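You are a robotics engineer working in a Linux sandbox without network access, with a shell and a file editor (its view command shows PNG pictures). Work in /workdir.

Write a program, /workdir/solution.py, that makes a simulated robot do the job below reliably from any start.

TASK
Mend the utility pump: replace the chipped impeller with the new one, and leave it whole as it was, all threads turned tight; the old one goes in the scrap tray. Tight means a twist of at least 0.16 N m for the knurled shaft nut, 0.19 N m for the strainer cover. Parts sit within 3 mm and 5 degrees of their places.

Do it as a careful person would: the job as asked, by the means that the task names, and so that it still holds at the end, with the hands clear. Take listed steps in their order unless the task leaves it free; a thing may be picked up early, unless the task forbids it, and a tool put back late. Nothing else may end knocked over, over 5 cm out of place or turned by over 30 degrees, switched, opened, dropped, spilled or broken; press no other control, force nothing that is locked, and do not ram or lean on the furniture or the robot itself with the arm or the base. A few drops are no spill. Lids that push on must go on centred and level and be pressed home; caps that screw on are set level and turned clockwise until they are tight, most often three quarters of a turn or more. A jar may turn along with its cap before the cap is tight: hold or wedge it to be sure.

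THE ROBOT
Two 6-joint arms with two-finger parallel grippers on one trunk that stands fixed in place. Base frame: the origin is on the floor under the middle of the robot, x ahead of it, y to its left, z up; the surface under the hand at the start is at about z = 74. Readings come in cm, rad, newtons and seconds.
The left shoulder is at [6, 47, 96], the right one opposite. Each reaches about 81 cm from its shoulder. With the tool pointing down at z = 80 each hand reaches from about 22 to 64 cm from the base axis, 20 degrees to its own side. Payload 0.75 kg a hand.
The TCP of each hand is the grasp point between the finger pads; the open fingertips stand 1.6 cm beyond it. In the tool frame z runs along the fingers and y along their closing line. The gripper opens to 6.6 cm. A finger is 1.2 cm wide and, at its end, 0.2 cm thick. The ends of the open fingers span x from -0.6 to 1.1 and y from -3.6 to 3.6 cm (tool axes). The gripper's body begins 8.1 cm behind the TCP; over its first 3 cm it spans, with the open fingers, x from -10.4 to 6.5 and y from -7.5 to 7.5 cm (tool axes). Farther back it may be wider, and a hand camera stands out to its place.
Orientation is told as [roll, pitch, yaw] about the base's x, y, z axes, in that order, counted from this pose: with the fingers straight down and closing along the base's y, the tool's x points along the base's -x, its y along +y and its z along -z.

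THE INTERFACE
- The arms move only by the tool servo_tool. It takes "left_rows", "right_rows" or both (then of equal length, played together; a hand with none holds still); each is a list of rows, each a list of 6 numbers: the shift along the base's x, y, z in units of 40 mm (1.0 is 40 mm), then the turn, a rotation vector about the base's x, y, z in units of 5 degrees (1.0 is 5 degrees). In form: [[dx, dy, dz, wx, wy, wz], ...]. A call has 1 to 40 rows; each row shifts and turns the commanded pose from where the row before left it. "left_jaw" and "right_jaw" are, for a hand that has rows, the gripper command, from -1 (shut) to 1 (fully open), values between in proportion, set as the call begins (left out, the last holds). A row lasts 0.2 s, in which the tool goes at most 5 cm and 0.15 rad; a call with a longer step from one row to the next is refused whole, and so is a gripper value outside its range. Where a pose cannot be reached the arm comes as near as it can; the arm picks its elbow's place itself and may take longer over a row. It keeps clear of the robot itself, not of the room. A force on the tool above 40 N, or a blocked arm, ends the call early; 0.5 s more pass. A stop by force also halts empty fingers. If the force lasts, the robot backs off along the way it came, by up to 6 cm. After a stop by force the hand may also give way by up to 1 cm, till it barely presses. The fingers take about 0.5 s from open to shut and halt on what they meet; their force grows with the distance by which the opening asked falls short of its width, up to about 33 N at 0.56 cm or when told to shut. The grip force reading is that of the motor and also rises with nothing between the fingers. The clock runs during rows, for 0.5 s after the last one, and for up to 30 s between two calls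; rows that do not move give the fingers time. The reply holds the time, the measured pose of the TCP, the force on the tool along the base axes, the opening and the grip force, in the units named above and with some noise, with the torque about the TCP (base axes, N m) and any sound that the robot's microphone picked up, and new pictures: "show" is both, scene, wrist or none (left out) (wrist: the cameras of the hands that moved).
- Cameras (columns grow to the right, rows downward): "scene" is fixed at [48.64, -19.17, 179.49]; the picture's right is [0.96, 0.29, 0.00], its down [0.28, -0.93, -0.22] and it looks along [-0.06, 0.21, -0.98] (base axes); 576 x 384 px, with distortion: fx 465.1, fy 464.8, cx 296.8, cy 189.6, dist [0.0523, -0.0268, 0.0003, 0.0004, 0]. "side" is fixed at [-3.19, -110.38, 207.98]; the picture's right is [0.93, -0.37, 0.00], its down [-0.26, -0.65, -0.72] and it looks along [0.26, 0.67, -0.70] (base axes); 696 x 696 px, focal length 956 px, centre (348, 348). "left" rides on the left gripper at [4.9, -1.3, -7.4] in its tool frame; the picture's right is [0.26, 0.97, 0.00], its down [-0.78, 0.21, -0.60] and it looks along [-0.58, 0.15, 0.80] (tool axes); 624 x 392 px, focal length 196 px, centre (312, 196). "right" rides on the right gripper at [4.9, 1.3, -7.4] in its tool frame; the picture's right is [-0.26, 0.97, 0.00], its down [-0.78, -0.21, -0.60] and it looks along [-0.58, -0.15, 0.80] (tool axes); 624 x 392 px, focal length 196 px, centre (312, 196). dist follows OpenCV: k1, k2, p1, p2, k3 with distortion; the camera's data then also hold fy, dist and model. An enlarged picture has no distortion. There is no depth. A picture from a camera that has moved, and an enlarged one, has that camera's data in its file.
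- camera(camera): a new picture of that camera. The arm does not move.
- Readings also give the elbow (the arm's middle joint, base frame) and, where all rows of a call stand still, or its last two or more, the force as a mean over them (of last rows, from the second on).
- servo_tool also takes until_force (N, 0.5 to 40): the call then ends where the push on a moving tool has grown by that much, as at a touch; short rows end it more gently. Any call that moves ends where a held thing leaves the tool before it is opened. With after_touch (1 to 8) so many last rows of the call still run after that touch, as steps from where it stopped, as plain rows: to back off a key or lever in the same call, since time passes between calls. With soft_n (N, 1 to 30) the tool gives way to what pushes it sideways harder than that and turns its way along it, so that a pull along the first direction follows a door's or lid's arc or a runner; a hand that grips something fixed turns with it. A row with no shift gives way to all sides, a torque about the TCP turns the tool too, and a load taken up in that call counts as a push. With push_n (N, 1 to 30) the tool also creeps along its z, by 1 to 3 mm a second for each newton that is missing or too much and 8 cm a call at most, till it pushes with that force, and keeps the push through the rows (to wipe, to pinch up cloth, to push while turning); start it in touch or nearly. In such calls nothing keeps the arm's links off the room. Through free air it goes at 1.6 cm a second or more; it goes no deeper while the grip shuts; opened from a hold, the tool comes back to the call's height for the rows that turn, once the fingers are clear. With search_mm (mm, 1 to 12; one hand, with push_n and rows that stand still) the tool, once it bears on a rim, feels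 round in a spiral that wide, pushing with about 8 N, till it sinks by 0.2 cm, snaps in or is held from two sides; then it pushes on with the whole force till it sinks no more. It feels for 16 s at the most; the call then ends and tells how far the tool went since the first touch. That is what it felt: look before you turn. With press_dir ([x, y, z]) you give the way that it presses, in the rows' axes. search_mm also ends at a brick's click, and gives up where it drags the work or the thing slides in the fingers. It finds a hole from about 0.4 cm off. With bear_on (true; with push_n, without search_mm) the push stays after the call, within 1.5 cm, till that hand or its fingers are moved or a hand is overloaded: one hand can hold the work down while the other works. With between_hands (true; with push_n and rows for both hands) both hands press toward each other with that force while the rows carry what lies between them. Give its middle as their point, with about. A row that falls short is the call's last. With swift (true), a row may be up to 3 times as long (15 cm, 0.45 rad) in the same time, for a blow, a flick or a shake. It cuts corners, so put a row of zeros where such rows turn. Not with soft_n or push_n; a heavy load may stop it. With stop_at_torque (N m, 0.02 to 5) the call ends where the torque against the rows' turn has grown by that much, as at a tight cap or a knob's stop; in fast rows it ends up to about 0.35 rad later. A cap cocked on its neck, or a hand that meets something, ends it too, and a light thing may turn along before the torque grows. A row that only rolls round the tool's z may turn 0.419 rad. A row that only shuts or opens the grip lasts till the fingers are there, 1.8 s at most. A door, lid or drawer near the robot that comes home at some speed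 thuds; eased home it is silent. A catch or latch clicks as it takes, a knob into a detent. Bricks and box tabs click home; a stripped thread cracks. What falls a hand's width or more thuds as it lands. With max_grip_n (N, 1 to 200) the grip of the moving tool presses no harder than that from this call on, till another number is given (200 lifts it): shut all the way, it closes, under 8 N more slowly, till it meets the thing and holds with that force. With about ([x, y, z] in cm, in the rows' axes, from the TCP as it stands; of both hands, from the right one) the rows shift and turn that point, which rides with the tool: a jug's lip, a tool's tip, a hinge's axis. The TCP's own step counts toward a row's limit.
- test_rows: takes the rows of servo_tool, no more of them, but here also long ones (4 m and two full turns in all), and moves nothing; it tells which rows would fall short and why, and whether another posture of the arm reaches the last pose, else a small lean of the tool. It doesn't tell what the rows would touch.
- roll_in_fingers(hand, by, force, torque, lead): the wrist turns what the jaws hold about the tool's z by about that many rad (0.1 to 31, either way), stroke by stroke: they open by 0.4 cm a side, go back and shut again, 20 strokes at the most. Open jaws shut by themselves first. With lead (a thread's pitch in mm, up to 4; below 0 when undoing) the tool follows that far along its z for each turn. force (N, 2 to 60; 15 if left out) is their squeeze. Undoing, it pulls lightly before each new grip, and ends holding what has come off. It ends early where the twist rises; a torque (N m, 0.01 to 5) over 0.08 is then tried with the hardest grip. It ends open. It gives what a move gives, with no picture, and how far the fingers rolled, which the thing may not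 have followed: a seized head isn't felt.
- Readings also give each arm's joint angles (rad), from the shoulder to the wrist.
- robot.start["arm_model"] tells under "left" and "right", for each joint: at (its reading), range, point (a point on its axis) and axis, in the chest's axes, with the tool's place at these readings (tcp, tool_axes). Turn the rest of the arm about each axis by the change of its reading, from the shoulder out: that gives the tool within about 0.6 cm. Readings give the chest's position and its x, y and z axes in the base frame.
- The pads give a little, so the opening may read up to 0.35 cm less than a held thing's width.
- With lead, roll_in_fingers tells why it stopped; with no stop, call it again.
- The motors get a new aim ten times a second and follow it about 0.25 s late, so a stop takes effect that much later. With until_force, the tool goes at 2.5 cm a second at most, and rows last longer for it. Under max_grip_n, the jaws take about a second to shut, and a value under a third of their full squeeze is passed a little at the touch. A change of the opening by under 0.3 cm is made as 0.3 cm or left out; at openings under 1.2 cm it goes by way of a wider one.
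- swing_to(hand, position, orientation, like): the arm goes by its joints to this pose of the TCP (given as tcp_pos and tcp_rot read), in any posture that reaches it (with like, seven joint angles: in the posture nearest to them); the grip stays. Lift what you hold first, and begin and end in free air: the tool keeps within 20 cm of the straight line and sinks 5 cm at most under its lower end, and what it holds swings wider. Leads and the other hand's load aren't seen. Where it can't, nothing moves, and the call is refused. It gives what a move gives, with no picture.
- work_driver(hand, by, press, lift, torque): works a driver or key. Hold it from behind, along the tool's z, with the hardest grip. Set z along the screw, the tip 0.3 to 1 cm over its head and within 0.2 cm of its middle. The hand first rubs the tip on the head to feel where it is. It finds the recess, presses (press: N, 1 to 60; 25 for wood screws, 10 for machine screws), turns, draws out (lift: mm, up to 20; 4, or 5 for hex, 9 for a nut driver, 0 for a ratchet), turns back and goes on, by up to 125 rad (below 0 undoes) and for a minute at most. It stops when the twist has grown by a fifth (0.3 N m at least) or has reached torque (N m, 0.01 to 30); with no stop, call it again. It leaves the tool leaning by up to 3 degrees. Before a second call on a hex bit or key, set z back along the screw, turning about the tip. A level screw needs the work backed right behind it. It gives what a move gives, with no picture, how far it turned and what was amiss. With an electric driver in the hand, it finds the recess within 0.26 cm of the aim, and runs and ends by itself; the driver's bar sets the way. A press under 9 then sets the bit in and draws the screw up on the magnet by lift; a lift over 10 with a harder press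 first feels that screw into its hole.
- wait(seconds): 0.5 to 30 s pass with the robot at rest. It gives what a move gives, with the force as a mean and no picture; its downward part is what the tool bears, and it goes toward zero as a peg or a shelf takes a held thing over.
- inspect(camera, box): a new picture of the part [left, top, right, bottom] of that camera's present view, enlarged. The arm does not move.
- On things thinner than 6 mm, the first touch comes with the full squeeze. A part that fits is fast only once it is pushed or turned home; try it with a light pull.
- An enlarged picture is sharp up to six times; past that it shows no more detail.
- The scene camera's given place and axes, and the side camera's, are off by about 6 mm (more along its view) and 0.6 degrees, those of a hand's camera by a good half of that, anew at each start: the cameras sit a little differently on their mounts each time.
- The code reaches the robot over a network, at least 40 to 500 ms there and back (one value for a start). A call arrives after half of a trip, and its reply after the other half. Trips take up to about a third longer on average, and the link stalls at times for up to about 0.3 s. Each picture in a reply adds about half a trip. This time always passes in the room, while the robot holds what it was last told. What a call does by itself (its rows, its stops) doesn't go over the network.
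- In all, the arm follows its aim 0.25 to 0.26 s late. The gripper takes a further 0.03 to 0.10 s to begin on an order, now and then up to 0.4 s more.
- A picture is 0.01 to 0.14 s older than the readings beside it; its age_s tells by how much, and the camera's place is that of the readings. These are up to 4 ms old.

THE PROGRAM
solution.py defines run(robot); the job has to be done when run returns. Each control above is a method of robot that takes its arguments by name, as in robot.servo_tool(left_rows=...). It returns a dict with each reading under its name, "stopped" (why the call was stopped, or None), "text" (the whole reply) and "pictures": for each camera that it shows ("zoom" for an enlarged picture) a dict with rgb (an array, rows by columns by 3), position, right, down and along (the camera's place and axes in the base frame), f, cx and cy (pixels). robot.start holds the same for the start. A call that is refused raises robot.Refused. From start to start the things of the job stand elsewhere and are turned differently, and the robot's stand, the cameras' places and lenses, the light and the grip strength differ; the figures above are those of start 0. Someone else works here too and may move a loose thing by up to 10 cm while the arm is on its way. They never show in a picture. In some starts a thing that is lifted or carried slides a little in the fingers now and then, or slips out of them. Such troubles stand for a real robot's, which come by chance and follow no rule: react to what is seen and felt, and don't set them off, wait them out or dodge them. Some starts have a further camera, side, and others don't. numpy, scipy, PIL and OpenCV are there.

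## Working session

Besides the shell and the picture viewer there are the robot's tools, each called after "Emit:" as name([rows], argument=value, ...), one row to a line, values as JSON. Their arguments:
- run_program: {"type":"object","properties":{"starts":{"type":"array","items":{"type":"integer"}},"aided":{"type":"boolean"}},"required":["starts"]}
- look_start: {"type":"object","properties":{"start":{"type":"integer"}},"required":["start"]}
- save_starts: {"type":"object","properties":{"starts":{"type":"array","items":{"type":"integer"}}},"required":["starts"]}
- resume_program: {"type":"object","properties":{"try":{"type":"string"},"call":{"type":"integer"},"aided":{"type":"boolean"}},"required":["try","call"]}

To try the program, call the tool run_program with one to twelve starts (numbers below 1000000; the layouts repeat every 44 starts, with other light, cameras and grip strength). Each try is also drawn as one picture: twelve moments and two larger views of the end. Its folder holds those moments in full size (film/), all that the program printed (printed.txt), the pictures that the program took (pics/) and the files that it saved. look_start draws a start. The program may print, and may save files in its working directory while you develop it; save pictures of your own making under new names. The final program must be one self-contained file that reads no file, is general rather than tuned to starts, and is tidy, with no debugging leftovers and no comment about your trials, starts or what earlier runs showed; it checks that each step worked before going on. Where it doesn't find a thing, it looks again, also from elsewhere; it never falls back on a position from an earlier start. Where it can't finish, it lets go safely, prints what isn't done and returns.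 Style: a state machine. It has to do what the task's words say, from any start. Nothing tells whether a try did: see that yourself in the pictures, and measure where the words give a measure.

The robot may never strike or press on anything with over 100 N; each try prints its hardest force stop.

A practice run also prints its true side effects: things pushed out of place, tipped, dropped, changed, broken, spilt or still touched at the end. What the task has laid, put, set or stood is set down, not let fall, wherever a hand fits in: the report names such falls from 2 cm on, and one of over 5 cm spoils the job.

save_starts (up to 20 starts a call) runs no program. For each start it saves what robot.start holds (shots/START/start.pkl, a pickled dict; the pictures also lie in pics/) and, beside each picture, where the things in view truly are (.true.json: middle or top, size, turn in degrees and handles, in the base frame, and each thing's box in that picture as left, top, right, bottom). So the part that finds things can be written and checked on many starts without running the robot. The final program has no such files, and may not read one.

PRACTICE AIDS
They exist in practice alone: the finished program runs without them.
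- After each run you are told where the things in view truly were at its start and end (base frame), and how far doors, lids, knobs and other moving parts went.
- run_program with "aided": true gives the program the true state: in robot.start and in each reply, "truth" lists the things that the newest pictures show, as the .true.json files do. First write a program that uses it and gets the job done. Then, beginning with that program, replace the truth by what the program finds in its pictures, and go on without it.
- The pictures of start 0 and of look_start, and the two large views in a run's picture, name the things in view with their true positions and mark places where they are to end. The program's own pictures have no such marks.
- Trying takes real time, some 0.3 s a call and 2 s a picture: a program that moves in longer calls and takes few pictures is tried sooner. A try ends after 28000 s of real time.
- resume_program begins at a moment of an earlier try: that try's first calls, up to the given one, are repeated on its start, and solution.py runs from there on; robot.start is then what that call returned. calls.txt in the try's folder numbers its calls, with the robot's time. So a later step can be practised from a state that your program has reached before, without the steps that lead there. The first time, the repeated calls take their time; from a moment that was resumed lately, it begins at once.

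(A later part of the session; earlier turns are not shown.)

```bash
cd /workdir && cat src/c_shapes.py
```

```text
# ---------------------------------------------------------------- the things, in cm

TABLE_Z = 74.0
BOARD_Z = 75.4
BOARD_HALF = np.array([11.5, 27.0])
FLANGE = np.array([2.0, 0.0, 11.8])         # the middle of the pump's flange, from the middle of the board's top
FLANGE_RADIUS = 5.49
HEX_TOP, SHAFT_TOP = 2.05, 3.3              # above the flange
TRAY_FLOOR = 0.4
NUT_MIDDLE = np.array([0.0, 0.0, 0.77])
END_FOR_END = Pose(2 * NUT_MIDDLE, DOWN)    # the nut looks the same that way up, but doesn't take the thread
TOPPLED = 60 * DEG                          # a nut tilted further than this lies on its side
FINGER_TIP = 1.6


def box_outline(eye, half, bottom, top, n, *looks):
    """The outline of a box: the lower edges of the sides that face the eye, the upper edges of the others."""
    corners = half * np.array([[1, -1], [1, 1], [-1, 1], [-1, -1]])
    groups = []
    for a, b in zip(corners, np.roll(corners, -1, 0)):
        outward = (a + b) / 2
        z = bottom if (eye[:2] - outward) @ outward > 0 else top
        groups.append(Edges(*line([*a, z], [*b, z], n), *looks))
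    return groups


def board_shape(eye):
    return box_outline(eye, BOARD_HALF, TABLE_Z - BOARD_Z, 0.0, 50, "warm", 1, 0.012, True)


def tray_shape(eye):
    return box_outline(eye, np.array([6.0, 6.0]), 0.0, 2.6, 20, "red", 1, 0.08)


def pump_shape(eye):
    """The dark flange and its four bright screws."""
    return [Edges(*arc(FLANGE_RADIUS, 0, 96), "shade", -1, 0.12),
            Edges(*all_round(4, arc(0.286, 0.24, 8, centre=(3.352, 3.352))), "shade", 1, 0.1)]


def cover_shape(eye):
    """The ring of slots, where the knob doesn't hide it, and the knob's top."""
    z, a, b, w = 4.35, 2.6, 3.79, 0.12
    points, tangents = all_round(24, line([a + 0.2, -w, z], [b - 0.1, -w, z], 2), line([b, -w, z], [b, w, z], 1),
                                 line([b - 0.1, w, z], [a + 0.2, w, z], 2), line([a, w, z], [a, -w, z], 1))
    past_knob = points + (eye - points) * (6.2 - z) / (eye[2] - z)
    seen = np.hypot(*past_knob[:, :2].T) > 2.1
    return [Edges(points[seen], tangents[seen], "shade", -1, 0.06), Edges(*arc(2.05, 6.2, 36))]


def nut_shape(eye):
    """The top face, the mouth of the bore and the near side of the foot; seen from the side, the outline."""
    if eye[2] < NUT_MIDDLE[2] - 0.01:
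        return [Edges(END_FOR_END(edges.points), edges.tangents @ END_FOR_END.R.T) for edges in nut_shape(END_FOR_END(eye))]
    near = np.arctan2(eye[1], eye[0])
    if eye[2] > 0.4 * size(eye[:2]):
        return [Edges(*arc(1.085, 1.37, 48)), Edges(*arc(0.513, 1.37, 24)), Edges(*arc(0.432, 1.28, 24)),
                Edges(*arc(1.09, 0.17, 20, near, 0.8))]
    ends = [arc(1.1, z, 36, near + np.pi * faces_eye, 1.4) for z, faces_eye in ((0.17, False), (1.37, eye[2] > 1.37))]
    sides = [line(point + UP * 0.25, point + UP * 1.29, 18) for point in arc(1.1, 0, 2, near)[0]]
    return [Edges(*part) for part in ends + sides]


def impeller_shape(eye):
    """The tops of the six vanes, one by one, then the rim, the hub and its hexagonal bore."""
    turns = [spin((12 + 60 * k) * DEG) for k in range(6)]
    vanes = [Edges(*joined([line(Q @ [1.1, y, 1.33], Q @ [2.65, y, 1.33], 7) for y in (-0.784, -0.568)])) for Q in turns]
    return vanes + [Edges(*arc(2.7, 0.33, 60)), Edges(*arc(1.1, 1.48, 30)),
                    Edges(*all_round(6, line([0.28, 0.617, 1.48], [-0.28, 0.617, 1.48], 5)))]


def back_shape(eye):
    """An overturned impeller, in a frame that still stands upright: its rim and its bore."""
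    return [Edges(*arc(2.7, 1.48, 60)), impeller_shape(eye)[-1]]


def finger_shape(opening):
    """The outline of both fingertips in the tool's frame, as the hand's camera sees it."""
    def shape(eye):
        groups = []
        for s in (-1, 1):
            near, far = (np.array([x, 0.04 + s * opening / 2, FINGER_TIP]) for x in (0.82, -0.18))
            outer = near + [0, s * 0.15, 0]
            path = [outer + 1.2 * np.array([0.195, s * 0.46, -1]), outer, near, far, far + [-0.33, s * 0.085, -1]][::s]
            sides = [line(a, b, 16) for a, b in zip(path, path[1:]) if size(a - b) > 0.5]
            groups.append(Edges(*joined(sides), "light", -1, 8))
        return groups
    return shape


def finger_hulls(opening):
    """The corners of a hull round each finger, in the tool's frame."""
    sections = [(FINGER_TIP + 0.05, -0.22, 0.87, 0.02, 0.2), (-4.0, -2.0, 2.1, 0.4, 3.2), (-7.0, -2.8, 2.1, 0.4, 3.8)]
    return [[(x, s * (opening / 2 + y), z) for z, x0, x1, y0, y1 in sections for x in (x0, x1) for y in (y0, y1)]
            for s in (-1, 1)]


@dataclass(eq=False)
class Thread:
    lead: float         # cm a turn
    mouth: float        # height of the part's foot above the flange where the thread begins
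    rim: float          # the same where it rests on top instead of entering
    play: float         # how far off the axis it may be and still enter
    twist: float        # N m that count as tight


@dataclass(eq=False)
class Thing:
    """A loose thing. Its frame lies in the middle of its foot."""
    name: str
    shape: object
    radius: float
    height: float
    period: float       # its looks repeat after this turn; 0 for a round thing
    rings: tuple        # radius, half width, height and way (1 round, -1 spokewise) of the edges that give it away
    channel: str        # where its colour stands out, and at which height
    face: float
    width: float = 0    # the opening that holds it, and the one to come down with
    gape: float = 0
    pinch: float = 0    # the height at which the pads take it, and how far from the tool's axis
    ahead: float = 0
    seat: float = 0     # height of its foot above the flange when it is home
    thread: Thread = None

    def hull(self, pose, margin=0.0):
        return pose(np.concatenate([arc(self.radius + margin, z, 12)[0] for z in (0, min(self.height, self.face + 0.6))]))


def on_side(pose):
    return TOPPLED < pose.tilt < np.pi - TOPPLED


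def by_the_foot(tool, pose):
    """Whether a leaning tool takes a nut that lies on its side from the end that belongs below."""
    return on_side(pose) and tool.R[:2, 2] @ pose.R[:2, 2] > 0


IMPELLER_RINGS = (2.7, 0.16, 0.33, 1), (0.66, 0.14, 1.48, 1)
COVER = Thing("strainer cover", cover_shape, 4.2, 6.2, 15 * DEG, ((3.2, 0.6, 4.35, -1),), None, 4.35,
              4.12, 5.8, 5.3, 0.05, 0.0, Thread(0.4, 0.6, 1.0, 0.35, 0.19))
NUT = Thing("shaft nut", nut_shape, 1.13, 1.35, 0, ((1.09, 0.13, 1.35, 1), (0.47, 0.13, 1.35, 1)), "yellow", 0.95,
            2.12, 3.6, 1.0, 0.1, 2.3, Thread(0.125, 3.1, SHAFT_TOP, 0.2, 0.16))
OLD = Thing("chipped impeller", impeller_shape, 2.85, 1.3, 60 * DEG, IMPELLER_RINGS, "red", 0.7, 5.48, 6.6, 0.95, 0.3, 1.0)
NEW = Thing("new impeller", impeller_shape, 2.85, 1.3, 60 * DEG, IMPELLER_RINGS, "yellow", 0.7, 5.48, 6.6, 0.95, 0.3, 1.0)
TRAY = Thing("scrap tray", tray_shape, 6.5, 2.6, 90 * DEG, (), "red", 1.5)
BACKS = {impeller: replace(impeller, shape=back_shape) for impeller in (OLD, NEW)}


# ---------------------------------------------------------------- finding things in pictures

def offsets(radius, step):
    """The places of a filter's cells, as complex numbers in cm."""
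    s = step * np.arange(-int(radius / step), int(radius / step) + 1)
    return s[:, None] + 1j * s[None, :]


def filtered(values, kernel):
    return cv2.filter2D(values.astype(np.float32), -1, (kernel / np.abs(kernel).sum()).astype(np.float32))


def blob_map(view, thing, centre, half, step):
    """By how much a disc at each place is higher in the thing's channel than nearly all of what lies round it."""
    values, shown = view.top_down(thing.channel, centre + UP * thing.face, half, step)
    radius = thing.radius
    d = offsets(1.9 * radius + 0.6, step)
    around = [filtered(values * shown, np.abs(d - (1.4 * radius + 0.4) * np.exp(1j * a)) < 0.4 * radius)
              for a in np.arange(8) * np.pi / 4]
    return filtered(values * shown, np.abs(d) < 0.85 * radius) - np.maximum(np.sort(around, axis=0)[-2], 0)


def ring_map(view, thing, centre, half, step):
    """How well the edges round each place run like the thing's rings."""
    scores = []
    for radius, width, z, way in thing.rings:
        values, shown = view.top_down("colour", centre + UP * z, half, step)
        gx, gy = np.gradient(values, step, axis=(0, 1))
        stripes = shown * ((gx + 1j * gy) ** 2).mean(-1) / ((gx * gx + gy * gy).mean(-1) + 0.06)
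        d = offsets(radius + width, step)
        ring = way * np.exp(2j * np.angle(d)) * (np.abs(np.abs(d) - radius) < width)
        scores.append((filtered(stripes.real, ring.real) + filtered(stripes.imag, ring.imag)) * 2 / np.pi)
    return (np.min(scores, axis=0) + np.mean(scores, axis=0)) / 2


def likely_places(view, thing, centre, half):
    """Where on the level of centre, and within half cm of it, the thing's foot may stand; the likeliest first."""
    places = []
    cues = [(ring_map, 0.12, 0.2)] * bool(thing.rings) + [(blob_map, max(0.2, thing.radius / 8), 0.04)] * bool(thing.channel)
    for cue, step, least in cues:
        score = cue(view, thing, centre, half + thing.radius, step)
        grid = level_grid(centre, half + thing.radius, step)
        score[np.abs(grid - centre).max(-1) > half] = 0
        for _ in range(3):
            if score.max() > least:
                peak = grid[np.unravel_index(score.argmax(), score.shape)]
                score[np.linalg.norm(grid - peak, axis=-1) < 1.5 * thing.radius] = 0
                places += [peak] * all(size(peak - place) > 0.5 for place in places)
    return places


def fit_thing(view, thing, guess, doubt, depth=0.5, tilt=2 * DEG):
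    """The thing's best fit within about doubt cm of the guess; a poor one is sought again more finely."""
    fit = fit_near(view, thing, guess, doubt, depth, tilt)
    if fit.share < 0.62:
        fit = max(fit, fit_near(view, thing, Pose(fit.pose.p, guess.R), doubt / 2, depth, tilt), key=lambda fit: fit.count)
    return fit


def first_good(fits, share):
    """The best of these fits, as soon as so great a share of its edges agrees with the picture."""
    best = None
    for fit in fits:
        best = fit if best is None or fit.count > best.count else best
        if best.share > share:
            break
    return best


def fit_tilted(view, thing, guess, doubt, depth):
    """The best fit of a thing that may lie tilted any way, or on its side if it is the nut."""
    rounds = [(1e-3, 1), (16 * DEG, 6), (32 * DEG, 10)] + [(90 * DEG, 16)] * (thing is NUT)
    starts = [guess.moved(rotation=tilt, pivot=guess([0, 0, thing.face])) for angle, n in rounds for tilt in arc(angle, 0, n)[0]]
    return first_good((fit_near(view, thing, start, doubt, depth, 10 * DEG) for start in starts), 0.75)


def search_shifts(view, middle, radius, doubt, depth):
    """The shifts to try for a thing of this radius, across the line of sight and along it, and their gap in pixels."""
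    scale, ray = view.scale(middle), middle - view.pose.p
    step = max(doubt / 7, 0.7 / scale)
    shifts = lattice(doubt, step, *view.pose.R.T[:2])[:, None] + lattice(depth, step * size(ray) / radius, unit(ray))
    return shifts.reshape(-1, 3), max(1.5, 0.7 * step * scale)


def fit_near(view, thing, guess, doubt, depth, tilt):
    middle = guess([0, 0, thing.face])
    shifts, gap = search_shifts(view, middle, thing.radius, doubt, depth)
    yaws = np.arange(-0.5, 0.5, 1 / 15) * thing.period if thing.period else [0.0]
    starts = best_poses(view, thing.shape, guess, shifts, [guess.R[:, 2] * yaw for yaw in yaws], gap, middle, keep=4)
    fits = [fit_edges(view, thing.shape, start, [doubt, doubt, depth, tilt, tilt, 0.3], [7, 5, 3, 2, 2], start, middle,
                      grain=max(1.0, round(view.scale(middle) / 40, 1))) for start in starts]
    return max(fits, key=lambda fit: fit.count)


def is_like(view, thing, fit):
    """Tells apart things of like shape: the impellers and their sides, the tray from the board's corner, the nut from much else."""
    u = view.pixels(fit.pose(arc(0.67 * thing.radius, 0.4, 40)[0]))
    red, yellow = (view.sample(name, u) for name in ("red", "yellow"))
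    if thing is NUT:        # lying level, its top may mirror the light
        level = abs(fit.pose.R[2, 2]) > np.cos(8 * DEG)
        return fit.share > 0.6 if level else fit.share > 0.68 and np.percentile(yellow, 75) > 0.58
    if thing is TRAY:
        return np.percentile(red, 70) > 0.2
    if thing is COVER:
        return True
    telling = [1] if thing.shape is back_shape else [0, 1, 2, 3, 4, 5, 7]       # the bore, or the vanes and the hub
    plain = fit.agree[telling].sum() > (0.6 if thing.shape is back_shape else 0.38) * fit.seen[telling].sum()
    faces_us = unit(fit.pose.inv()(view.pose.p))[2] > 0.3
    return plain and faces_us and (np.median(red) < 0.33 * np.median(yellow)) == (thing.name == NEW.name)


def fit_pump(view, guess, doubt):
    shifts, gap = search_shifts(view, guess.p, FLANGE_RADIUS, doubt, 0.6)
    start, = best_poses(view, pump_shape, guess, shifts, [np.zeros(3)], gap)
    return fit_edges(view, pump_shape, start, [doubt, doubt, 0.4, 0.3 * DEG, 0.3 * DEG, 3 * DEG], [7, 5, 3, 2, 2], guess)


def find_board(view):
    """The board's fit in a picture of the whole bench."""
    bench = np.array([42.0, 0.0, BOARD_Z]), 70, 1.0
    values, grid = view.top_down("warm", *bench)[0], level_grid(*bench)
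    maps = {}
    for yaw in np.arange(-45, 46, 5) * DEG:
        d = offsets(36, 1.0) * np.exp(-1j * yaw)
        out = np.maximum(np.abs(d.real) - BOARD_HALF[0], np.abs(d.imag) - BOARD_HALF[1])
        inner, outer = np.abs(out + 2) < 2, np.abs(out - 2) < 2
        maps[yaw] = filtered(values, inner / inner.sum() - outer / outer.sum())[40:-40, 30:-30]
    yaw = max(maps, key=lambda yaw: maps[yaw].max())
    guess = Pose(grid[40:-40, 30:-30][np.unravel_index(maps[yaw].argmax(), maps[yaw].shape)], spin(yaw))
    return fit_level_board(view, guess)


def fit_level_board(view, guess):
    return fit_edges(view, board_shape, guess, [3, 3, 1.5, 1e-4, 1e-4, 0.1], [14, 10, 6, 4, 3, 3], noise=1.0)


def is_board(fit, share):
    return fit.share > share and np.sum(fit.agree > 12) >= 3


def fit_board(view, board, pivot, lost):
    """Where the board seems to be in a hand's view; lost means that the hand's error isn't known yet."""
    sigma = [1.5] * 3 + [4 * DEG] * 3 if lost else [0.6] * 3 + [1.2 * DEG] * 3
    guesses = [board]
    if lost:
        turns = lattice(10 * DEG, 2 * DEG, *np.eye(3))
        guesses = best_poses(view, board_shape, board, [np.zeros(3)], turns, 5, view.pose.p, keep=4)
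    fits = [fit_edges(view, board_shape, guess, sigma, [12, 8, 5, 3, 2, 2], board, pivot, 0.35) for guess in guesses]
    return max(fits, key=lambda fit: fit.count)


def nominal_mount(side):
    s = 1 if side == "left" else -1
    axes = [[s * 0.257, 0.9665, 0], [-0.775, s * 0.2055, -0.5975], [-0.577, s * 0.153, 0.802]]
    return Pose([4.86, -s * 1.28, -7.4], turn(rotvec(np.array(axes).T)))


def find_mount(picture, side, opening):
    """The pose of a hand's camera in the tool's frame, from where it sees the fingertips; None if it doesn't."""
    mount = nominal_mount(side)
    view, shape = View(picture, mount), finger_shape(opening)
    k = view.f[0] / 200
    guess, = best_poses(view, shape, Pose(), lattice(1.08, 0.12, *mount.R.T), [np.zeros(3)], 1.5 * k)
    fit = fit_edges(view, shape, guess, [0.4] * 3 + [0.35 * DEG] * 3, [4 * k, 3 * k, 1.5 * k, k, 2], Pose(), mount.p, 0.7)
    return fit.pose.inv() @ mount if np.all(fit.agree > 0.6 * fit.seen) else None
```

```bash
cd /workdir && cat src/e_hand.py
```

```text
# ---------------------------------------------------------------- cameras and hands

PAD_DEPTH = 1.0         # how far beyond the TCP the pads take a part
STROKE = 5.48           # the wrist's turn between two grips
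ROWS = 40               # in one call
ROOMY = 2.0             # reach to spare on the way from place to place
MAX_LEAN = 41 * DEG     # beyond it the gripper's body comes down on the bench
TRUNK_FRONT = 16.3      # the x behind which the gripper would meet the robot's body
FOLDED = 16.5           # how near the wrist can come to the shoulder
DEAD_BAND = np.array([0.4, 0.4, 0.7])       # how far from its command a free hand may come to rest


class Setback(Exception):
    """A step didn't work."""


class Dropped(Setback):
    def __init__(self, part, place):
        super().__init__(f"the {part.name} has left the fingers")
        self.part, self.place = part, place


def tool_pose(p, yaw, lean=(0, 0, 0)):
    """The pose of a tool that points down, is turned by yaw and then leant by a rotation vector."""
    return Pose(p, turn(np.array(lean, float)) @ spin(yaw) @ DOWN)


def pad_point(part):
    return np.array([part.ahead, 0.04, PAD_DEPTH])


def grasp_pose(part, foot, yaw, lean=0.0):
    """The tool's pose round a part that stands at foot; it leans back about the fingers' closing line."""
    R = spin(yaw) @ turn([0, -lean, 0]) @ DOWN
    return Pose(foot + UP * (part.pinch + 0.4 * np.sin(lean)) - R @ pad_point(part), R)


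def gripper_points(opening):
    """Points on the outside of the fingers, the body and the camera, in the tool's frame."""
    fingers = [(0.3 + x * (0.55 + 0.25 * d), opening / 2 + 0.25 + 0.46 * d, FINGER_TIP - d)
               for d in (0, 1, 2.5, 4, 6) for x in (-1, 0, 1)]
    body = [(x, y, -8.1) for x, y in ((2.3, 7.5), (-2.3, 7.5), (0, 7.5), (-3, 4), (-7, 2.9), (-10.4, 2.9), (-10.4, 0))]
    half = np.array(fingers + body + [(6.5, 0, -6.2), (6.2, 2.8, -6.2), (3.5, 3.5, -6.2)])
    return np.r_[half, half * [1, -1, 1]]


def clearance(points, posts):
    """How far points stay from upright posts, given as rows of x, y, radius and top."""
    across = np.linalg.norm(points[..., None, :2] - posts[:, :2], axis=-1) - posts[:, 2]
    return np.maximum(across, points[..., None, 2] - posts[:, 3]).min(axis=(-1, -2))


class Link:
    """The robot, with its newest readings."""

    def __init__(self, robot):
        self.robot, self.start, self.readings = robot, robot.start, dict(robot.start)

    def call(self, control, **arguments):
        reply = getattr(self.robot, control)(**arguments)
        self.readings.update(reply)
        return reply


class Camera:
    def __init__(self, link, name):
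        self.link, self.name, self.correction = link, name, Pose()

    def placed(self, picture):
        view = View(picture)
        view.pose = self.correction @ view.pose
        return view

    def locate(self, board):
        """Corrects the camera's given place by the board's outline, so that all cameras agree."""
        fit = fit_level_board(self.view(), board)
        if is_board(fit, 0.6):
            self.correction = board @ fit.pose.inv() @ self.correction

    def zoom(self, box):
        return self.link.call("inspect", camera=self.name, box=[int(round(b)) for b in box])["pictures"]["zoom"]

    def view(self, points=None):
        """A new picture; given points, it is enlarged as far as it holds them."""
        if points is not None:
            whole = self.placed(self.link.start["pictures"][self.name])
            frame, u = np.array([whole.width, whole.height]), np.clip(whole.pixels(points), 0, [whole.width, whole.height])
            reach = frame * max((np.ptp(u, axis=0) / frame).max() / 2, 1 / 12)
            if reach[0] < 0.45 * frame[0]:
                middle = np.clip((u.min(0) + u.max(0)) / 2, reach, frame - reach)
                return self.placed(self.zoom([*(middle - reach), *(middle + reach)]))
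        return self.placed(self.link.call("camera", camera=self.name)["pictures"][self.name])


class Hand(Camera):
    """One arm. Poses are true ones: the readings are corrected by what the hand's camera sees of the board."""

    def __init__(self, link, side):
        super().__init__(link, side)
        model = link.start["arm_model"][side]
        chest = Pose(link.start["chest position"], np.array(link.start["chest axes"]).T)
        self.shoulder, elbow, wrist = chest(np.array(model["point"])[[1, 3, 5]])
        self.upper_arm, self.forearm = size(elbow - self.shoulder), size(wrist - elbow)
        self.droop = np.arccos(unit(elbow - self.shoulder)[2]) + model["range"][1][1] - model["at"][1] - 0.03
        self.length = size(chest(model["tcp"]) - wrist)
        self.home = tool_pose(self.shoulder + [24, 0, 8], 0)
        self.mount, self.calibrated = nominal_mount(side), False
        self.offset, self.twist, self.lost = np.zeros(3), np.eye(3), True
        self.aim, self.adrift = self.read, False        # the commanded pose; a pushing call shifts it unseen
        self.load, self.grip = None, None               # the part in the fingers and its pose in the tool's frame

    def value(self, name):
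        return self.link.readings[f"{self.name}_{name}"]

    @property
    def read(self):
        return Pose(self.value("tcp_pos"), Rotation.from_euler("xyz", self.value("tcp_rot")).as_matrix() @ DOWN)

    @property
    def pose(self):
        return self.as_true(self.read)

    @property
    def opening(self):
        return self.value("gripper_width")

    def as_true(self, pose):
        return Pose(pose.p + self.offset, self.twist @ pose.R)

    def as_read(self, pose):
        return Pose(pose.p - self.offset, self.twist.T @ pose.R)

    # ---- seeing

    def placed(self, picture):
        view = View(picture, self.pose @ self.mount)
        for hull in finger_hulls(self.opening):
            view.hide(self.pose(hull))
        return view

    def calibrate(self):
        width, height = self.link.start["pictures"][self.name]["rgb"].shape[1::-1]
        mount = find_mount(self.zoom([0.34 * width, 0.27 * height, 0.66 * width, 0.59 * height]), self.name, self.opening)
        self.mount, self.calibrated = mount or self.mount, mount is not None

    def locate(self, board):
        """Corrects the hand's pose by the board's outline, if enough of it is in sight."""
        view = self.view()
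        if self.load:
            view.hide(self.load.hull(self.pose @ self.grip, 0.2))
        fit = fit_board(view, board, self.pose.p, self.lost)
        if np.sum(fit.agree >= 8) < (3 if self.lost else 2) or fit.count < (60 if self.lost else 35):
            return False
        true = board @ fit.pose.inv() @ self.pose
        self.offset, self.twist, self.lost = true.p - self.read.p, true.R @ self.read.R.T, False
        return True

    def lookout(self, point, R, distance):
        """The tool pose with these axes from which a point is seen well clear of the fingers."""
        return self.eased(Pose(point - R @ self.mount(distance * np.array([0, -0.47, 0.88])), R), spare=ROOMY)

    # ---- reach

    def heading(self, p):
        """The yaw that the tool has at p with its last joint in the middle."""
        return float(np.arctan2(*(p - self.shoulder)[1::-1]))

    def split(self, pose):
        """A tool pose's yaw, as the last joint can reach it, and its lean."""
        lean = swing(-UP, pose.R[:, 2])
        heading = self.heading(pose.p)
        return heading + wrap(Pose(R=turn(-lean) @ pose.R @ DOWN).yaw - heading), lean

    def slack(self, pose):
        """How many cm of reach the arm has to spare at this pose; the upper arm can droop only so far."""
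        read = self.as_read(pose)
        wrist = read.p - self.length * read.R[:, 2] - self.shoulder
        out, up = size(wrist[:2]), wrist[2]
        pitch = min(np.arctan2(out, up), self.droop)
        return self.forearm - np.hypot(out - self.upper_arm * np.sin(pitch), up - self.upper_arm * np.cos(pitch))

    def berth(self, pose):
        """How many cm the gripper has to spare toward the robot's body, or the wrist toward the shoulder."""
        read, points = self.as_read(pose), gripper_points(NUT.gape)
        front = read(np.r_[points, points - [0, 0, 4]])[:, 0].min()
        return min(front - TRUNK_FRONT, size(read([0, 0, -self.length]) - self.shoulder) - FOLDED)

    def eased(self, pose, point=(0, 0, 0), spare=1.1):
        """The pose, leant about a point of the tool toward the shoulder as far as the arm needs to reach it.

        An arm that has once been stretched fully can't be relied on to bend again, hence the reach to spare.
        """
        axis = np.cross(UP, unit((self.shoulder - pose.p) * [1, 1, 0]))
        for _ in range(8):
            short = spare - self.slack(pose)
            if short < 0.02:
                break
            pose = pose.moved(rotation=axis * min(short / self.length, 0.1), pivot=pose(point))
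        return pose

    def eased_aim(self, aim, spare):
        return self.as_read(self.eased(self.as_true(aim), spare=spare))

    def placing(self, foot, yaw):
        """The tool's pose that has the load stand at foot, turned by yaw, and as level as the tool can lean."""
        tool = Pose(foot, spin(yaw)) @ self.grip.inv()
        lean = swing(-UP, tool.R[:, 2])
        return self.eased(tool.moved(rotation=lean * (MAX_LEAN / max(size(lean), MAX_LEAN) - 1), pivot=foot), self.grip.p)

    def load_yaw(self, yaw):
        """The yaw of the level load when the tool has this one."""
        R = self.grip.R.T
        return yaw - Pose(R=turn(-swing(-UP, R[:, 2])) @ R @ DOWN).yaw

    def outline(self):
        points = gripper_points(self.opening)
        return np.r_[points, self.load.hull(self.grip)] if self.load else points

    # ---- moving

    def follow(self, aims, rest=0, opening=None, **options):
        """Runs through commanded poses, one a row; gives why the robot stopped early, if it did."""
        path = [self.aim, *(self.eased_aim(aim, 0.8) for aim in aims)]
        path += path[-1:] * rest
        rows = [[*((b.p - a.p) / 4), *(rotvec(b.R @ a.R.T) / (5 * DEG))] for a, b in zip(path, path[1:])]
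        if opening is not None:
            options[f"{self.name}_jaw"] = float(np.clip(opening / 3.3 - 1, -1, 1))
        for first in range(0, len(rows), ROWS):
            z, last = self.read.p[2], min(first + ROWS, len(rows))
            reply = self.link.call("servo_tool", **{f"{self.name}_rows": rows[first:last]}, **options)
            self.aim, stopped = path[last], reply["stopped"]
            if "push_n" in options:
                self.aim, self.adrift = self.aim.raised(self.read.p[2] - z), True
            cut = re.search(r"(?:stopped in|out of reach.*?) row (\d+)", reply["text"])
            if stopped or cut:
                k = min(first + int(cut[1]), last) if cut else last
                self.aim = self.read if "measured" in (stopped or "") else self.reached(path[k - 1], path[k])
                self.aim = self.aim if stopped else Pose(self.read.p, self.aim.R)
                return stopped
        return None

    def reached(self, a, b):
        """The pose on a row's line that lies nearest to the measured one."""
        row = np.r_[b.p - a.p, 20 * rotvec(b.R @ a.R.T)]
        got = np.r_[self.read.p - a.p, 20 * rotvec(self.read.R @ a.R.T)]
        row *= got @ row / max(row @ row, 1e-9)
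        return a.moved(row[:3], row[3:] / 20)

    def way(self, a, b, step):
        """Poses from a to b, at most step cm apart, that keep the last joint within its range."""
        (yaw0, lean0), (yaw1, lean1) = self.split(a), self.split(b)
        n = int(max(size(b.p - a.p) / step, (abs(yaw1 - yaw0) + size(lean1 - lean0)) / 0.13)) + 1
        return [tool_pose(a.p + s * (b.p - a.p), yaw0 + s * (yaw1 - yaw0), lean0 + s * (lean1 - lean0))
                for s in np.arange(1, n + 1) / n]

    def go(self, target, step=3.0, **options):
        """Moves through free air, where the measured pose tells about where the command lies."""
        if self.adrift:
            self.aim, self.adrift = Pose(self.read.p, self.aim.R), False
        stopped = self.follow(self.way(self.aim, self.as_read(target), step), 1, **options)
        self.aim = Pose(self.read.p + np.clip(self.aim.p - self.read.p, -DEAD_BAND, DEAD_BAND), self.aim.R)
        return stopped

    def nudge(self, shift=(0, 0, 0), rotation=(0, 0, 0), step=0.4, spare=0.0):
        return self.follow(self.way(self.aim, self.eased_aim(self.aim.moved(shift, rotation), spare), step), 1)

    def rise(self, height, step=1.0):
        """Goes straight up, however far below the hand its command lay."""
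        goal = self.pose.p + UP * height
        for _ in range(4):
            shift = goal - self.pose.p
            if shift[2] > 0.6:
                self.nudge([*(0.5 * shift[:2]), shift[2] + 0.4], step=step, spare=ROOMY)
                self.check_load()

    def level(self, target, angle=0.9 * DEG):
        """Leads the soft wrist into the target's orientation."""
        for _ in range(5):
            rotation = rotvec(target.R @ self.pose.R.T)
            if size(rotation) > angle:
                self.nudge(rotation=0.8 * rotation)

    def settle(self, target, point, across=0.1, along=0.18):
        """Leads a point of the tool to its target by adding what the soft arm falls short to the command.

        The joints stick and slip, so the tolerance widens from step to step, up to twice the given one.
        """
        lag, moved = self.aim.p - self.read.p, 1.0
        for k in range(20):
            shift, strain = target(point) - self.pose(point), self.aim.p - self.read.p - lag
            strained = size(strain[:2]) > 1.2 or abs(strain[2]) > 2.2
            widening = 2 if strained else np.clip(0.5 + k / 6, 1, 2)
            if size(shift[:2]) < widening * across and abs(shift[2]) < widening * along:
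                return True
            if strained:
                break
            dz = 0.0
            if abs(shift[2]) > 0.7 * along and (size(shift[:2]) < 0.3 or shift[2] < -2.2 or shift[2] > 0):
                dz = np.clip(0.7 * shift[2] + 0.12 * np.sign(shift[2]) * (moved < 0.02), -1.2, 1.2)
            z = self.pose.p[2]
            self.nudge([*(0.8 * shift[:2]), dz])
            moved = abs(self.pose.p[2] - z) if dz else 1.0
        return False

    def lower(self, foot, first=0.0, until=-1.0):
        """Steers the load down toward foot until it rests or is only until cm above it; gives its height there.

        first is how much higher it may meet something. The joints follow truly only while they keep moving
        one way, so the hand never pauses to correct sideways.
        """
        idle, friction = 0.0, [3.5]
        for _ in range(40):
            shift, z = foot - self.pose(self.grip.p), self.pose.p[2]
            if -shift[2] < until:
                break
            dz = np.clip(0.4 * (-shift[2] - first), 0.3, 1.2)
            self.nudge([*(0.7 * shift[:2] * (idle < 0.1)), -dz])
            self.check_load()
            sunk, force = z - self.pose.p[2], self.value("ft_force")[2]
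            idle, friction = (0.0, friction + [force]) if sunk > 0.6 * dz else (idle + dz - sunk, friction)
            if idle > 0.1 and force > np.median(friction) + 5.5 or idle > 2.4:
                self.nudge(UP * 0.3 * idle)
                break
        return self.pose(self.grip.p)[2] - foot[2]

    def roll(self, angle, rise=0.0, step=0.25, rest=1, **options):
        """Turns the last joint, counter-clockwise from above, and rises by so many cm meanwhile."""
        n, axis = int(abs(angle) / step) + 1, -self.aim.R[:, 2]
        aims = [self.aim.moved(UP * rise * s, axis * angle * s) for s in np.arange(1, n + 1) / n]
        try:
            return self.follow(aims, rest, **options)
        except self.link.robot.Refused:
            if step < 0.15:
                raise
            return self.roll(angle, rise, 0.14, rest, **options)

    def roll_to(self, yaw, **options):
        return self.roll(yaw - self.split(self.pose)[0], **options)

    def wiggle(self, force):
        """Turns the load to and fro while pulling it up with this force, or pressing it down with a negative one."""
        pivot = self.aim(self.grip.p)
        aims = [self.aim.moved(rotation=UP * 4.5 * DEG * np.sin(k * np.pi / 4), pivot=pivot) for k in range(1, 17)]
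        self.follow(aims, 1, push_n=abs(force), press_dir=[0, 0, np.sign(force)])
        self.check_load()

    def comes_away(self):
        """Whether the load follows a light pull."""
        z = self.pose.p[2]
        for rest in (3, 7):
            self.follow([self.eased_aim(self.aim, 1.4)], rest, push_n=3, press_dir=[0, 0, 1])
            if self.pose.p[2] - z > 0.45:
                return True
        return False

    def twist_step(self):
        """Turns a little clockwise and gives the torque against it."""
        self.roll(-2.2 * DEG, rest=2)
        return self.value("moment")[2]

    # ---- holding

    def grab(self, part, pose):
        """Shuts the fingers on a part that stands at pose, and tells whether they have it."""
        grip = self.pose.inv() @ pose
        self.follow([], 3, opening=0)
        if abs(self.opening - part.width) > 0.2:
            self.follow([], 3, opening=part.gape)
            return False
        self.load, self.grip = part, grip.moved([0, pad_point(part)[1] - grip([0, 0, part.pinch])[1], 0])
        return True

    def let_go(self, gape, rise=2.0):
        self.load = None
        if self.adrift:
            self.aim, self.adrift = Pose(self.read.p, self.aim.R), False
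        top = self.aim.raised(rise + max(self.read.p[2] - self.aim.p[2], 0))
        self.follow([self.aim] * 3 + self.way(self.aim, top, 1.0), 1, opening=gape)

    def check_load(self, wait=False):
        """Raises Dropped if the fingers, given time, shut on nothing; a load that has only slid is still held."""
        if self.load and (wait or self.opening < self.load.width - 0.7):
            self.follow([], 3)
            if self.opening < 0.6:
                part, self.load = self.load, None
                raise Dropped(part, self.pose(self.grip.p))
```

```bash
cd /workdir && cat src/f_bench.py
```

```text
# ---------------------------------------------------------------- the bench: what is where, and moving things about

LEANS = np.array([0, 10, 20, 30, 38]) * DEG
FITTERS = fit_thing, fit_tilted


class Bench:
    def __init__(self, robot):
        self.link = Link(robot)
        self.hands = [Hand(self.link, side) for side in ("left", "right")]
        self.cameras = [Camera(self.link, name) for name in ("scene", "side") if name in robot.start["pictures"]]
        self.worker = self.scrapper = None          # the hands that reach the pump and the tray
        self.board = self.pump = None
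        self.mounted = {OLD, NUT, COVER}
        self.places = {}                            # where each loose thing was last seen
        self.uneven = []                            # spots of the board where nothing can be set down
        self.tried = []                             # the tool poses of the picks that failed since one last worked
        self.overturned = {}                        # whether an impeller was last seen back up
        self.vanes = {}                             # how whole each pair of an impeller's vanes looks

    def holder(self, part):
        return next((hand for hand in self.hands if hand.load is part), None)

    def taker(self, part):
        return self.scrapper if part is OLD else self.worker

    def height(self, pose):
        return pose.p[2] - self.pump.p[2]

    def pump_under_cover(self):
        self.pump = Pose([*self.places[COVER].p[:2], self.pump.p[2]], self.pump.R)

    # ---- room to move

    def posts(self, but=None):
        """The pump, the tray's walls and the loose parts as upright posts."""
        x, y, z = self.pump.p
        posts = [(x, y, 7.2, BOARD_Z + 2.2), (x, y, 5.7, z + 0.4), (*self.pump([7, 0, 0])[:2], 2.2, z),
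                 (x, y, COVER.radius, z + COVER.height) if COVER in self.mounted else (x, y, 3.6, z + SHAFT_TOP + 0.3)]
        for thing, pose in self.places.items():
            if thing is TRAY:
                posts += [(x, y, 0.35, z) for wall in tray_shape(UP) for x, y, z in pose(wall.points)]
            elif thing is not but and thing not in self.mounted and not self.holder(thing):
                posts.append((*pose.p[:2], thing.radius, pose.p[2] + thing.height))
        return np.array(posts)

    def surroundings(self, part, foot):
        """The posts that count for a grasp at foot; beyond the board's far edge something tall may stand."""
        fence = [(*self.board([BOARD_HALF[0] + 500 + gap, 0, 0])[:2], 500, top) for gap, top in ((2, 80), (4.5, 86), (6.5, 102))]
        return np.r_[self.posts(part)[4 if foot[2] > self.pump.p[2] - 1 else 0:], fence]

    def room(self, hand, tool, part, posts):
        return min(clearance(tool(gripper_points(part.gape)), posts), hand.berth(tool), 2.0)

    def merit(self, hand, tool, part, posts):
        """The least of the room round the open gripper and the reach to spare, up to 2 cm."""
        return min(self.room(hand, tool, part, posts), hand.slack(tool) - 0.5)

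    def cleared(self, hand, poses, floor):
        """By how much these poses have to be raised to keep the hand clear of things and above a floor."""
        points = np.array([pose(hand.outline()) for pose in poses])
        rise = max(floor - points[..., 2].min(), 0.0)
        while clearance(points + UP * rise, self.posts()).min() < 2.0:
            rise += 0.5
        return rise

    def travel(self, hand, target, **options):
        """Goes up as far as needed, across and down."""
        here, stops = hand.pose, []
        if size((target.p - here.p)[:2]) > 1.5 or size(rotvec(target.R @ here.R.T)) > 10 * DEG:
            low = min(here.p[2], target.p[2])
            ends = [pose.raised(low - pose.p[2]) for pose in (here, target)]
            safe = low + 0.6 + self.cleared(hand, ends[:1] + hand.way(*ends, 3.0), BOARD_Z + COVER.height + 1.5)
            stops = [hand.eased(pose.raised(safe - pose.p[2]), spare=ROOMY) for pose in (here, target) if safe - pose.p[2] > 0.9]
        for stop in stops + [target]:
            for _ in range(2):
                stopped = hand.go(stop, **options)
                hand.check_load()
                if stopped:
                    raise Setback(f"the {hand.name} hand was stopped on its way")
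                if size(stop.p - hand.pose.p) < 1.4:
                    break

    def send_home(self, *hands):
        for hand in hands:
            if size(hand.pose.p - hand.home.p) > 5:
                self.travel(hand, hand.home)

    def bring(self, hand, target, **options):
        """Takes one hand to work, with the other out of its way."""
        self.send_home(*(other for other in self.hands if other is not hand))
        self.travel(hand, target, **options)

    def look_from(self, hand, point, R, distance=22.0):
        pose = hand.lookout(point, R, distance)
        pose = hand.eased(pose.raised(self.cleared(hand, [pose], BOARD_Z + 6)), spare=ROOMY)
        self.bring(hand, pose, opening=None if hand.load else 6.6)

    # ---- looking

    def support(self, view, thing, foot):
        """Where along the line of sight the thing stands: on the board or beside it."""
        face = foot + UP * thing.face
        on_board = np.all(np.abs(self.board.inv()(view.on_plane(face, BOARD_Z + thing.face))[:2]) < BOARD_HALF)
        return view.on_plane(face, (BOARD_Z if on_board and thing is not TRAY else TABLE_Z) + thing.face) - UP * thing.face

    def look(self, camera, thing, points):
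        """A picture that holds these points, with what hides the thing marked: a load, and the pump and cover if it lies low."""
        view = camera.view(points)
        if camera in self.hands and camera.load:
            view.hide(camera.load.hull(camera.pose @ camera.grip, 0.2))
        if points[:, 2].min() < BOARD_Z + 5:
            view.hide(self.pump(np.r_[arc(FLANGE_RADIUS, 0, 16)[0], arc(4.0, -8, 16)[0], arc(OLD.radius, 2.5, 16)[0]]))
            if thing is not COVER and COVER in self.places and not self.holder(COVER):
                view.hide(self.places[COVER](np.r_[arc(COVER.radius, 1.5, 16)[0], arc(COVER.radius, COVER.face, 16)[0]]))
        return view

    def search(self, camera, thing, centre, half, fitter=fit_thing):
        """Looks for a thing on the level of centre and notes where it is; gives whether it was there."""
        view = self.look(camera, thing, centre + lattice(half + thing.radius, half + thing.radius, *np.eye(3)[:2]))
        for foot in likely_places(view, thing, centre, half):
            guess = Pose(foot if foot[2] > BOARD_Z + 5 else self.support(view, thing, foot))
            if self.examine(camera, thing, guess, 3.0 if thing is TRAY else 0.3 + 0.3 * thing.radius, 1.5, fitter):
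                return True
        return False

    def examine(self, camera, thing, guess, doubt, depth=0.5, fitter=fit_thing):
        """Looks closely at a thing and notes where it is; gives whether it was there."""
        view = self.look(camera, thing, thing.hull(guess, doubt + 0.4))
        for side in (thing, BACKS[thing]) if thing in BACKS else (thing,):
            fit = fitter(view, side, guess, doubt, depth)
            if camera in self.cameras:          # from afar, a thing's size tells its distance poorly
                face = fit.pose([0, 0, thing.face])
                fit.pose = fit.pose.moved(view.on_plane(face, guess.p[2] + thing.face) - face)
            slid = doubt > 2 and np.any(fit.agree < 0.25 * fit.seen - 1)    # a box's fit may slide along two of its sides
            hub = thing is NUT and self.is_impeller(fit.pose(NUT_MIDDLE))
            if fit.share >= 0.52 and fit.count >= (20 if doubt > 1 else 14) and not (slid or hub) and is_like(view, side, fit):
                self.note(thing, fit, side is not thing)
                return True
        return False

    def is_impeller(self, place):
        """Whether an impeller fills this place; its hub looks much like the nut."""
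        feet = [self.pump([0, 0, OLD.seat])] + [self.places[part].p for part in (OLD, NEW) if part in self.places]
        posts = [(x, y, radius, z + top) for x, y, z in feet for radius, top in ((1.3, 2.5), (OLD.radius, 1.5))]
        return clearance(place[None], np.array(posts)) < 0

    def note(self, thing, fit, overturned=False):
        pose = fit.pose if fit.pose.tilt > 5 * DEG else Pose(fit.pose.p, spin(fit.pose.yaw))
        if thing is NUT and pose.R[:, 2] @ self.places.get(NUT, pose).R[:, 2] < -0.5:
            pose = pose @ END_FOR_END
        self.places[thing], self.overturned[thing] = pose, overturned
        if thing in BACKS:
            self.vanes[thing] = np.ones(3) if overturned else (fit.agree[:6] / np.maximum(fit.seen[:6], 1)).reshape(2, 3).min(0)

    def lose(self, part, place):
        """Notes where a part that slipped out of the fingers will have come down."""
        if part not in self.mounted:
            on_pump = size((place - self.pump.p)[:2]) < FLANGE_RADIUS + 0.5 and place[2] > self.pump.p[2]
            self.places[part] = Pose([*place[:2], self.pump.p[2] + 1.5 if on_pump else BOARD_Z])

    def overlook(self, thing, centre):
        """Looks for a thing with the fixed cameras, ever wider, and then with the hands' from along the board."""
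        self.send_home(*self.hands)
        for fitter, camera in itertools.product(FITTERS, self.cameras):
            if any(self.search(camera, thing, centre, half, fitter) for half in (15, 30, 60)):
                return
        for y in (0, -20, 20, -40, 40):
            point = np.array([*self.board([0, y, 0])[:2], centre[2]])
            hand = min(self.hands, key=lambda hand: size(point - hand.shoulder))
            self.look_from(hand, point + UP * 8, spin(hand.heading(point)) @ DOWN)
            if any(self.search(hand, thing, point, 25, fitter) for fitter in FITTERS):
                return
        raise Setback(f"the {thing.name} is nowhere to be seen")

    def find(self, part):
        """Brings a hand over a loose part and sees where it now is: on the bench or on the pump, level or tilted."""
        for attempt in range(3):
            if attempt == 2:
                self.overlook(part, np.array([*self.places[part].p[:2], BOARD_Z]))
            _, hand, tool = self.own_grasp(part) if self.own_grasp(part)[0] > 0.6 else self.any_grasp(part)
            place = self.places[part].p
            self.look_from(hand, place, spin(hand.heading(place) + 1.6) @ DOWN if attempt == 1 else tool.R)
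            hand.locate(self.board)
            levels = [(np.array([*place[:2], BOARD_Z]), 14)]
            if size((place - self.pump.p)[:2]) < 10:
                levels.insert(0 if place[2] > BOARD_Z + 5 else 1, (self.pump([0, 0, 1.5]), 6))
            if any(self.search(hand, part, *level, fitter) for fitter in FITTERS for level in levels):
                return
        raise Setback(f"the {part.name} can't be seen from close by")

    def see_load(self, hand, view):
        """Measures how the load sits in the fingers, where it may have slid or pivoted; gives whether it was made out."""
        part, guess, pads = hand.load, hand.pose @ hand.grip, hand.pose(pad_point(hand.load))
        side = BACKS[part] if self.overturned.get(part) else part
        for doubt, step, least in ((0.6, 12.5, 0.4), (1.6, 20, 0.5)):
            starts = [guess.moved(rotation=hand.pose.R[:, 1] * k * step * DEG, pivot=pads) for k in (0, 1, -1, 2, -2)]
            fit = first_good((fit_thing(view, side, start, doubt, doubt, 6 * DEG) for start in starts), 0.62)
            if fit.share > least:
                hand.grip = hand.pose.inv() @ fit.pose
                return True
        hand.check_load(wait=True)
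        return False

    def check_grip(self, hand):
        hand.check_load()
        return self.see_load(hand, hand.view(hand.load.hull(hand.pose @ hand.grip, 1.2)))

    def sight(self, part):
        """Measures the pump, and a part on it or in the hand above it, in one picture; gives the part's pose."""
        hand = self.worker
        guess = hand.pose @ hand.grip if hand.load else self.places[part]
        view = hand.view(np.r_[self.pump(arc(FLANGE_RADIUS + 0.6, 0, 12)[0]), part.hull(guess, 0.8)])
        if hand.load:
            if not self.see_load(hand, view):
                raise Setback(f"the {part.name} can't be made out in the fingers")
            pose = hand.pose @ hand.grip
        else:
            fit = fit_thing(view, part, Pose(guess.p, spin(guess.yaw)), 0.7)
            if fit.share < 0.42:
                if part is COVER and self.search(hand, part, self.pump.p, 6):
                    self.pump_under_cover()
                raise Setback(f"the {part.name} isn't where it was thought to be on the pump")
            self.note(part, fit)
            pose = fit.pose
        view.hide(part.hull(pose, 0.1))
        fit = fit_pump(view, self.pump, 0.7)
        if fit.count < 20 or fit.share < 0.4:
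            raise Setback("the pump's flange can't be made out")
        self.pump = Pose(fit.pose.p, spin(fit.pose.yaw))
        if part is NUT and not hand.load:       # its size tells its distance less well than the shaft's axis does
            ray, off = pose([0, 0, part.height]) - view.pose.p, self.pump.p - pose.p
            pose = self.places[part] = Pose(pose.p + ray * (off[:2] @ ray[:2]) / (ray[:2] @ ray[:2]))
        return pose

    # ---- choosing grasps and spots

    def grasp_yaws(self, hand, part, pose):
        """The tool's yaws to choose from, each with its drawback.

        An impeller is taken by two whole vanes' tips, and a nut on its side from one of its ends.
        """
        heading = hand.heading(pose.p)
        if part.shape is impeller_shape:
            whole = self.vanes.get(part, np.ones(3))
            yaws = [(pose.yaw + (60 * k - 91) * DEG, whole.max() - whole[k % 3]) for k in range(6)]
        elif on_side(pose):
            yaws = [(np.arctan2(pose.R[1, 2], pose.R[0, 2]) + turned, 0) for turned in (0, np.pi)]
        else:
            yaws = [(heading + turned, 0) for turned in np.arange(-150, 151, 30) * DEG]
        turns = [(wrap(yaw - heading), flaw) for yaw, flaw in yaws]
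        return [(heading + turned, 0.2 * abs(turned) + flaw) for turned, flaw in turns if abs(turned) < 2.7]

    def grasps(self, hand, part, pose, lean):
        """The tool's poses to choose from, each with its drawback.

        A toppled nut is taken by a leaning tool, which can then give it a quarter turn by leaning the other way.
        """
        yaws = self.grasp_yaws(hand, part, pose)
        if pose.tilt < TOPPLED:
            tilt = swing(UP, pose.R[:, 2])
            return [(grasp_pose(part, pose.p, yaw, lean).moved(rotation=tilt, pivot=pose.p), drawback + lean) for yaw, drawback in yaws]
        foot = pose(NUT_MIDDLE) - UP * (part.radius if on_side(pose) else NUT_MIDDLE[2])
        return [(grasp_pose(part, foot, yaw, lean), drawback - lean) for yaw, drawback in yaws if lean > 15 * DEG]

    def best_grasp(self, part, pose, hands, leans):
        """The merit, hand and tool pose of the best way to take a part that stands at pose."""
        posts, options = self.surroundings(part, pose.p), [(-np.inf, -np.inf, None, None)]
        for hand, lean in itertools.product(hands, leans):
            for tool, drawback in self.grasps(hand, part, pose, lean):
                merit = min(self.merit(hand, tool, part, posts), 0.0 if by_the_foot(tool, pose) else np.inf)
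                drawback += 3 * abs(tool.R[2, 1]) + (merit < 0.6) + (hand is not self.taker(part))
                drawback += sum(size(tool.p - tried.p) < 4 and size(rotvec(tool.R @ tried.R.T)) < 40 * DEG for tried in self.tried)
                options.append((merit - drawback, merit, hand, tool))
        return max(options, key=lambda option: option[0])[1:]

    def tray_lean(self):
        """How far the tool has to lean to reach into the tray; some lean also keeps its body back from what stands there."""
        hand, foot = self.scrapper, self.places[TRAY].p
        leans = np.arange(15, 41, 5) * DEG
        return next((lean for lean in leans if hand.slack(grasp_pose(OLD, foot, hand.heading(foot), lean)) > 2), leans[-1])

    def own_grasp(self, part, pose=None):
        """The best grasp with which the part can go straight to where it belongs."""
        leans = [0.0] if part.thread else LEANS if part is NEW else [self.tray_lean()]
        return self.best_grasp(part, pose or self.places[part], [self.taker(part)], leans)

    def any_grasp(self, part, pose=None):
        return self.best_grasp(part, pose or self.places[part], self.hands, LEANS)

    def free_spot(self, hand):
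        """The foot and yaw at which to set the load down, so that it can be taken from there to where it belongs."""
        part, options = hand.load, []
        posts = self.surroundings(part, self.board.p)
        taken = np.r_[posts, [(*spot[:2], 3.8, 100) for spot in self.uneven]]
        end = np.sign(self.board.inv()(self.worker.shoulder)[1])
        for spot in lattice(24, 2, *np.eye(3)[:2]):
            foot = self.board(spot)
            room = clearance(foot[None], taken) - part.radius
            if np.any(np.abs(spot[:2]) > BOARD_HALF - max(part.radius + 0.6, 3.4)) or room < 1.0:
                continue
            liking = 0.1 * min(room, 6) + (0.04 * min(end * spot[1], 20) - 0.03 * abs(spot[0] + 2) if part.thread else 0)
            for turned in np.arange(-120, 121, 30) * DEG:
                yaw = hand.load_yaw(hand.heading(foot) + turned)
                tool = hand.placing(foot, yaw)
                tilt = (tool @ hand.grip).tilt
                score = liking - 7 * tilt - abs(turned) * min(0.2 + 3 * tilt, 1.0)
                if hand.slack(tool) > 0.7 and np.pi - tool.tilt < MAX_LEAN + 5 * DEG:
                    options.append((score, self.room(hand, tool, part, posts), foot, yaw))
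        best = (-np.inf, None, None)
        for score, merit, foot, yaw in sorted(options, key=lambda option: -option[0] - option[1]):
            if score + merit <= best[0]:
                break
            rest, level = hand.placing(foot, yaw) @ hand.grip, Pose(foot, spin(yaw))
            taking = self.any_grasp(part, rest.raised(part.radius))[0] if on_side(rest) else self.own_grasp(part, level)[0]
            if taking < 0.8 and hand is not self.taker(part) and not on_side(rest):     # the taker can move it on from there
                taking, score = self.best_grasp(part, level, [self.taker(part)], LEANS)[0], score - 3
            merit = min(merit, taking)
            if merit > 0.8 and score + merit > best[0]:
                best = (score + merit, foot, yaw)
        if best[1] is None:
            raise Setback(f"there is no room to set the {part.name} down")
        return best[1:]

    # ---- picking up and setting down

    def pick(self, hand, part, tool):
        """Takes a part that was just found, with about this tool pose, and lifts it a little."""
        if by_the_foot(tool, self.places[part]):
            self.places[part] = self.places[part] @ END_FOR_END         # the end that faces the hand will come up
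        grip = tool.inv() @ self.places[part]
        period = part.period if part.shape is impeller_shape else 1e-9

        def target():
            turned = ((tool @ grip).inv() @ self.places[part]).yaw
            pose = self.places[part] @ Pose(R=spin(wrap(turned, period) - turned))
            return hand.eased(pose @ grip.inv(), pad_point(part))

        self.tried.append(tool)
        self.bring(hand, target().raised(4.5), opening=part.gape)
        hand.level(target())
        for above in (1.6, 0.0):
            if not any(self.examine(hand, part, self.places[part], 0.8, 0.5, fitter) for fitter in FITTERS):
                raise Setback(f"the {part.name} isn't where it was")
            hand.level(target(), 2 * DEG)
            settled = hand.settle(target().raised(above), pad_point(part), along=0.5 if above else 0.18)
        if not (settled and hand.grab(part, self.places[part])):
            hand.let_go(part.gape, 5.0)
            raise Setback(f"the fingers didn't get the {part.name}")
        self.tried.clear()
        hand.rise(3.5)

    def set_down(self, hand, foot, yaw):
        """Lowers the load onto foot from above it, and lets go once it rests there."""
        part = hand.load
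        self.travel(hand, hand.placing(foot + UP * 3.5, yaw))
        seen = self.check_grip(hand)
        target = hand.placing(foot, yaw)
        hand.level(target, 1.5 * DEG)
        first = part.radius * (np.sin((target @ hand.grip).tilt) if seen else 1)
        if hand.lower(foot, first + 0.3) > first + 0.9:
            self.uneven.append(foot)
            hand.rise(3.5)
            raise Setback(f"something is in the way of the {part.name}")
        pose = hand.pose @ hand.grip
        self.places[part] = pose if pose.tilt > TOPPLED else Pose([*pose.p[:2], foot[2]], spin(pose.yaw))
        hand.let_go(part.gape, 4.0)
```

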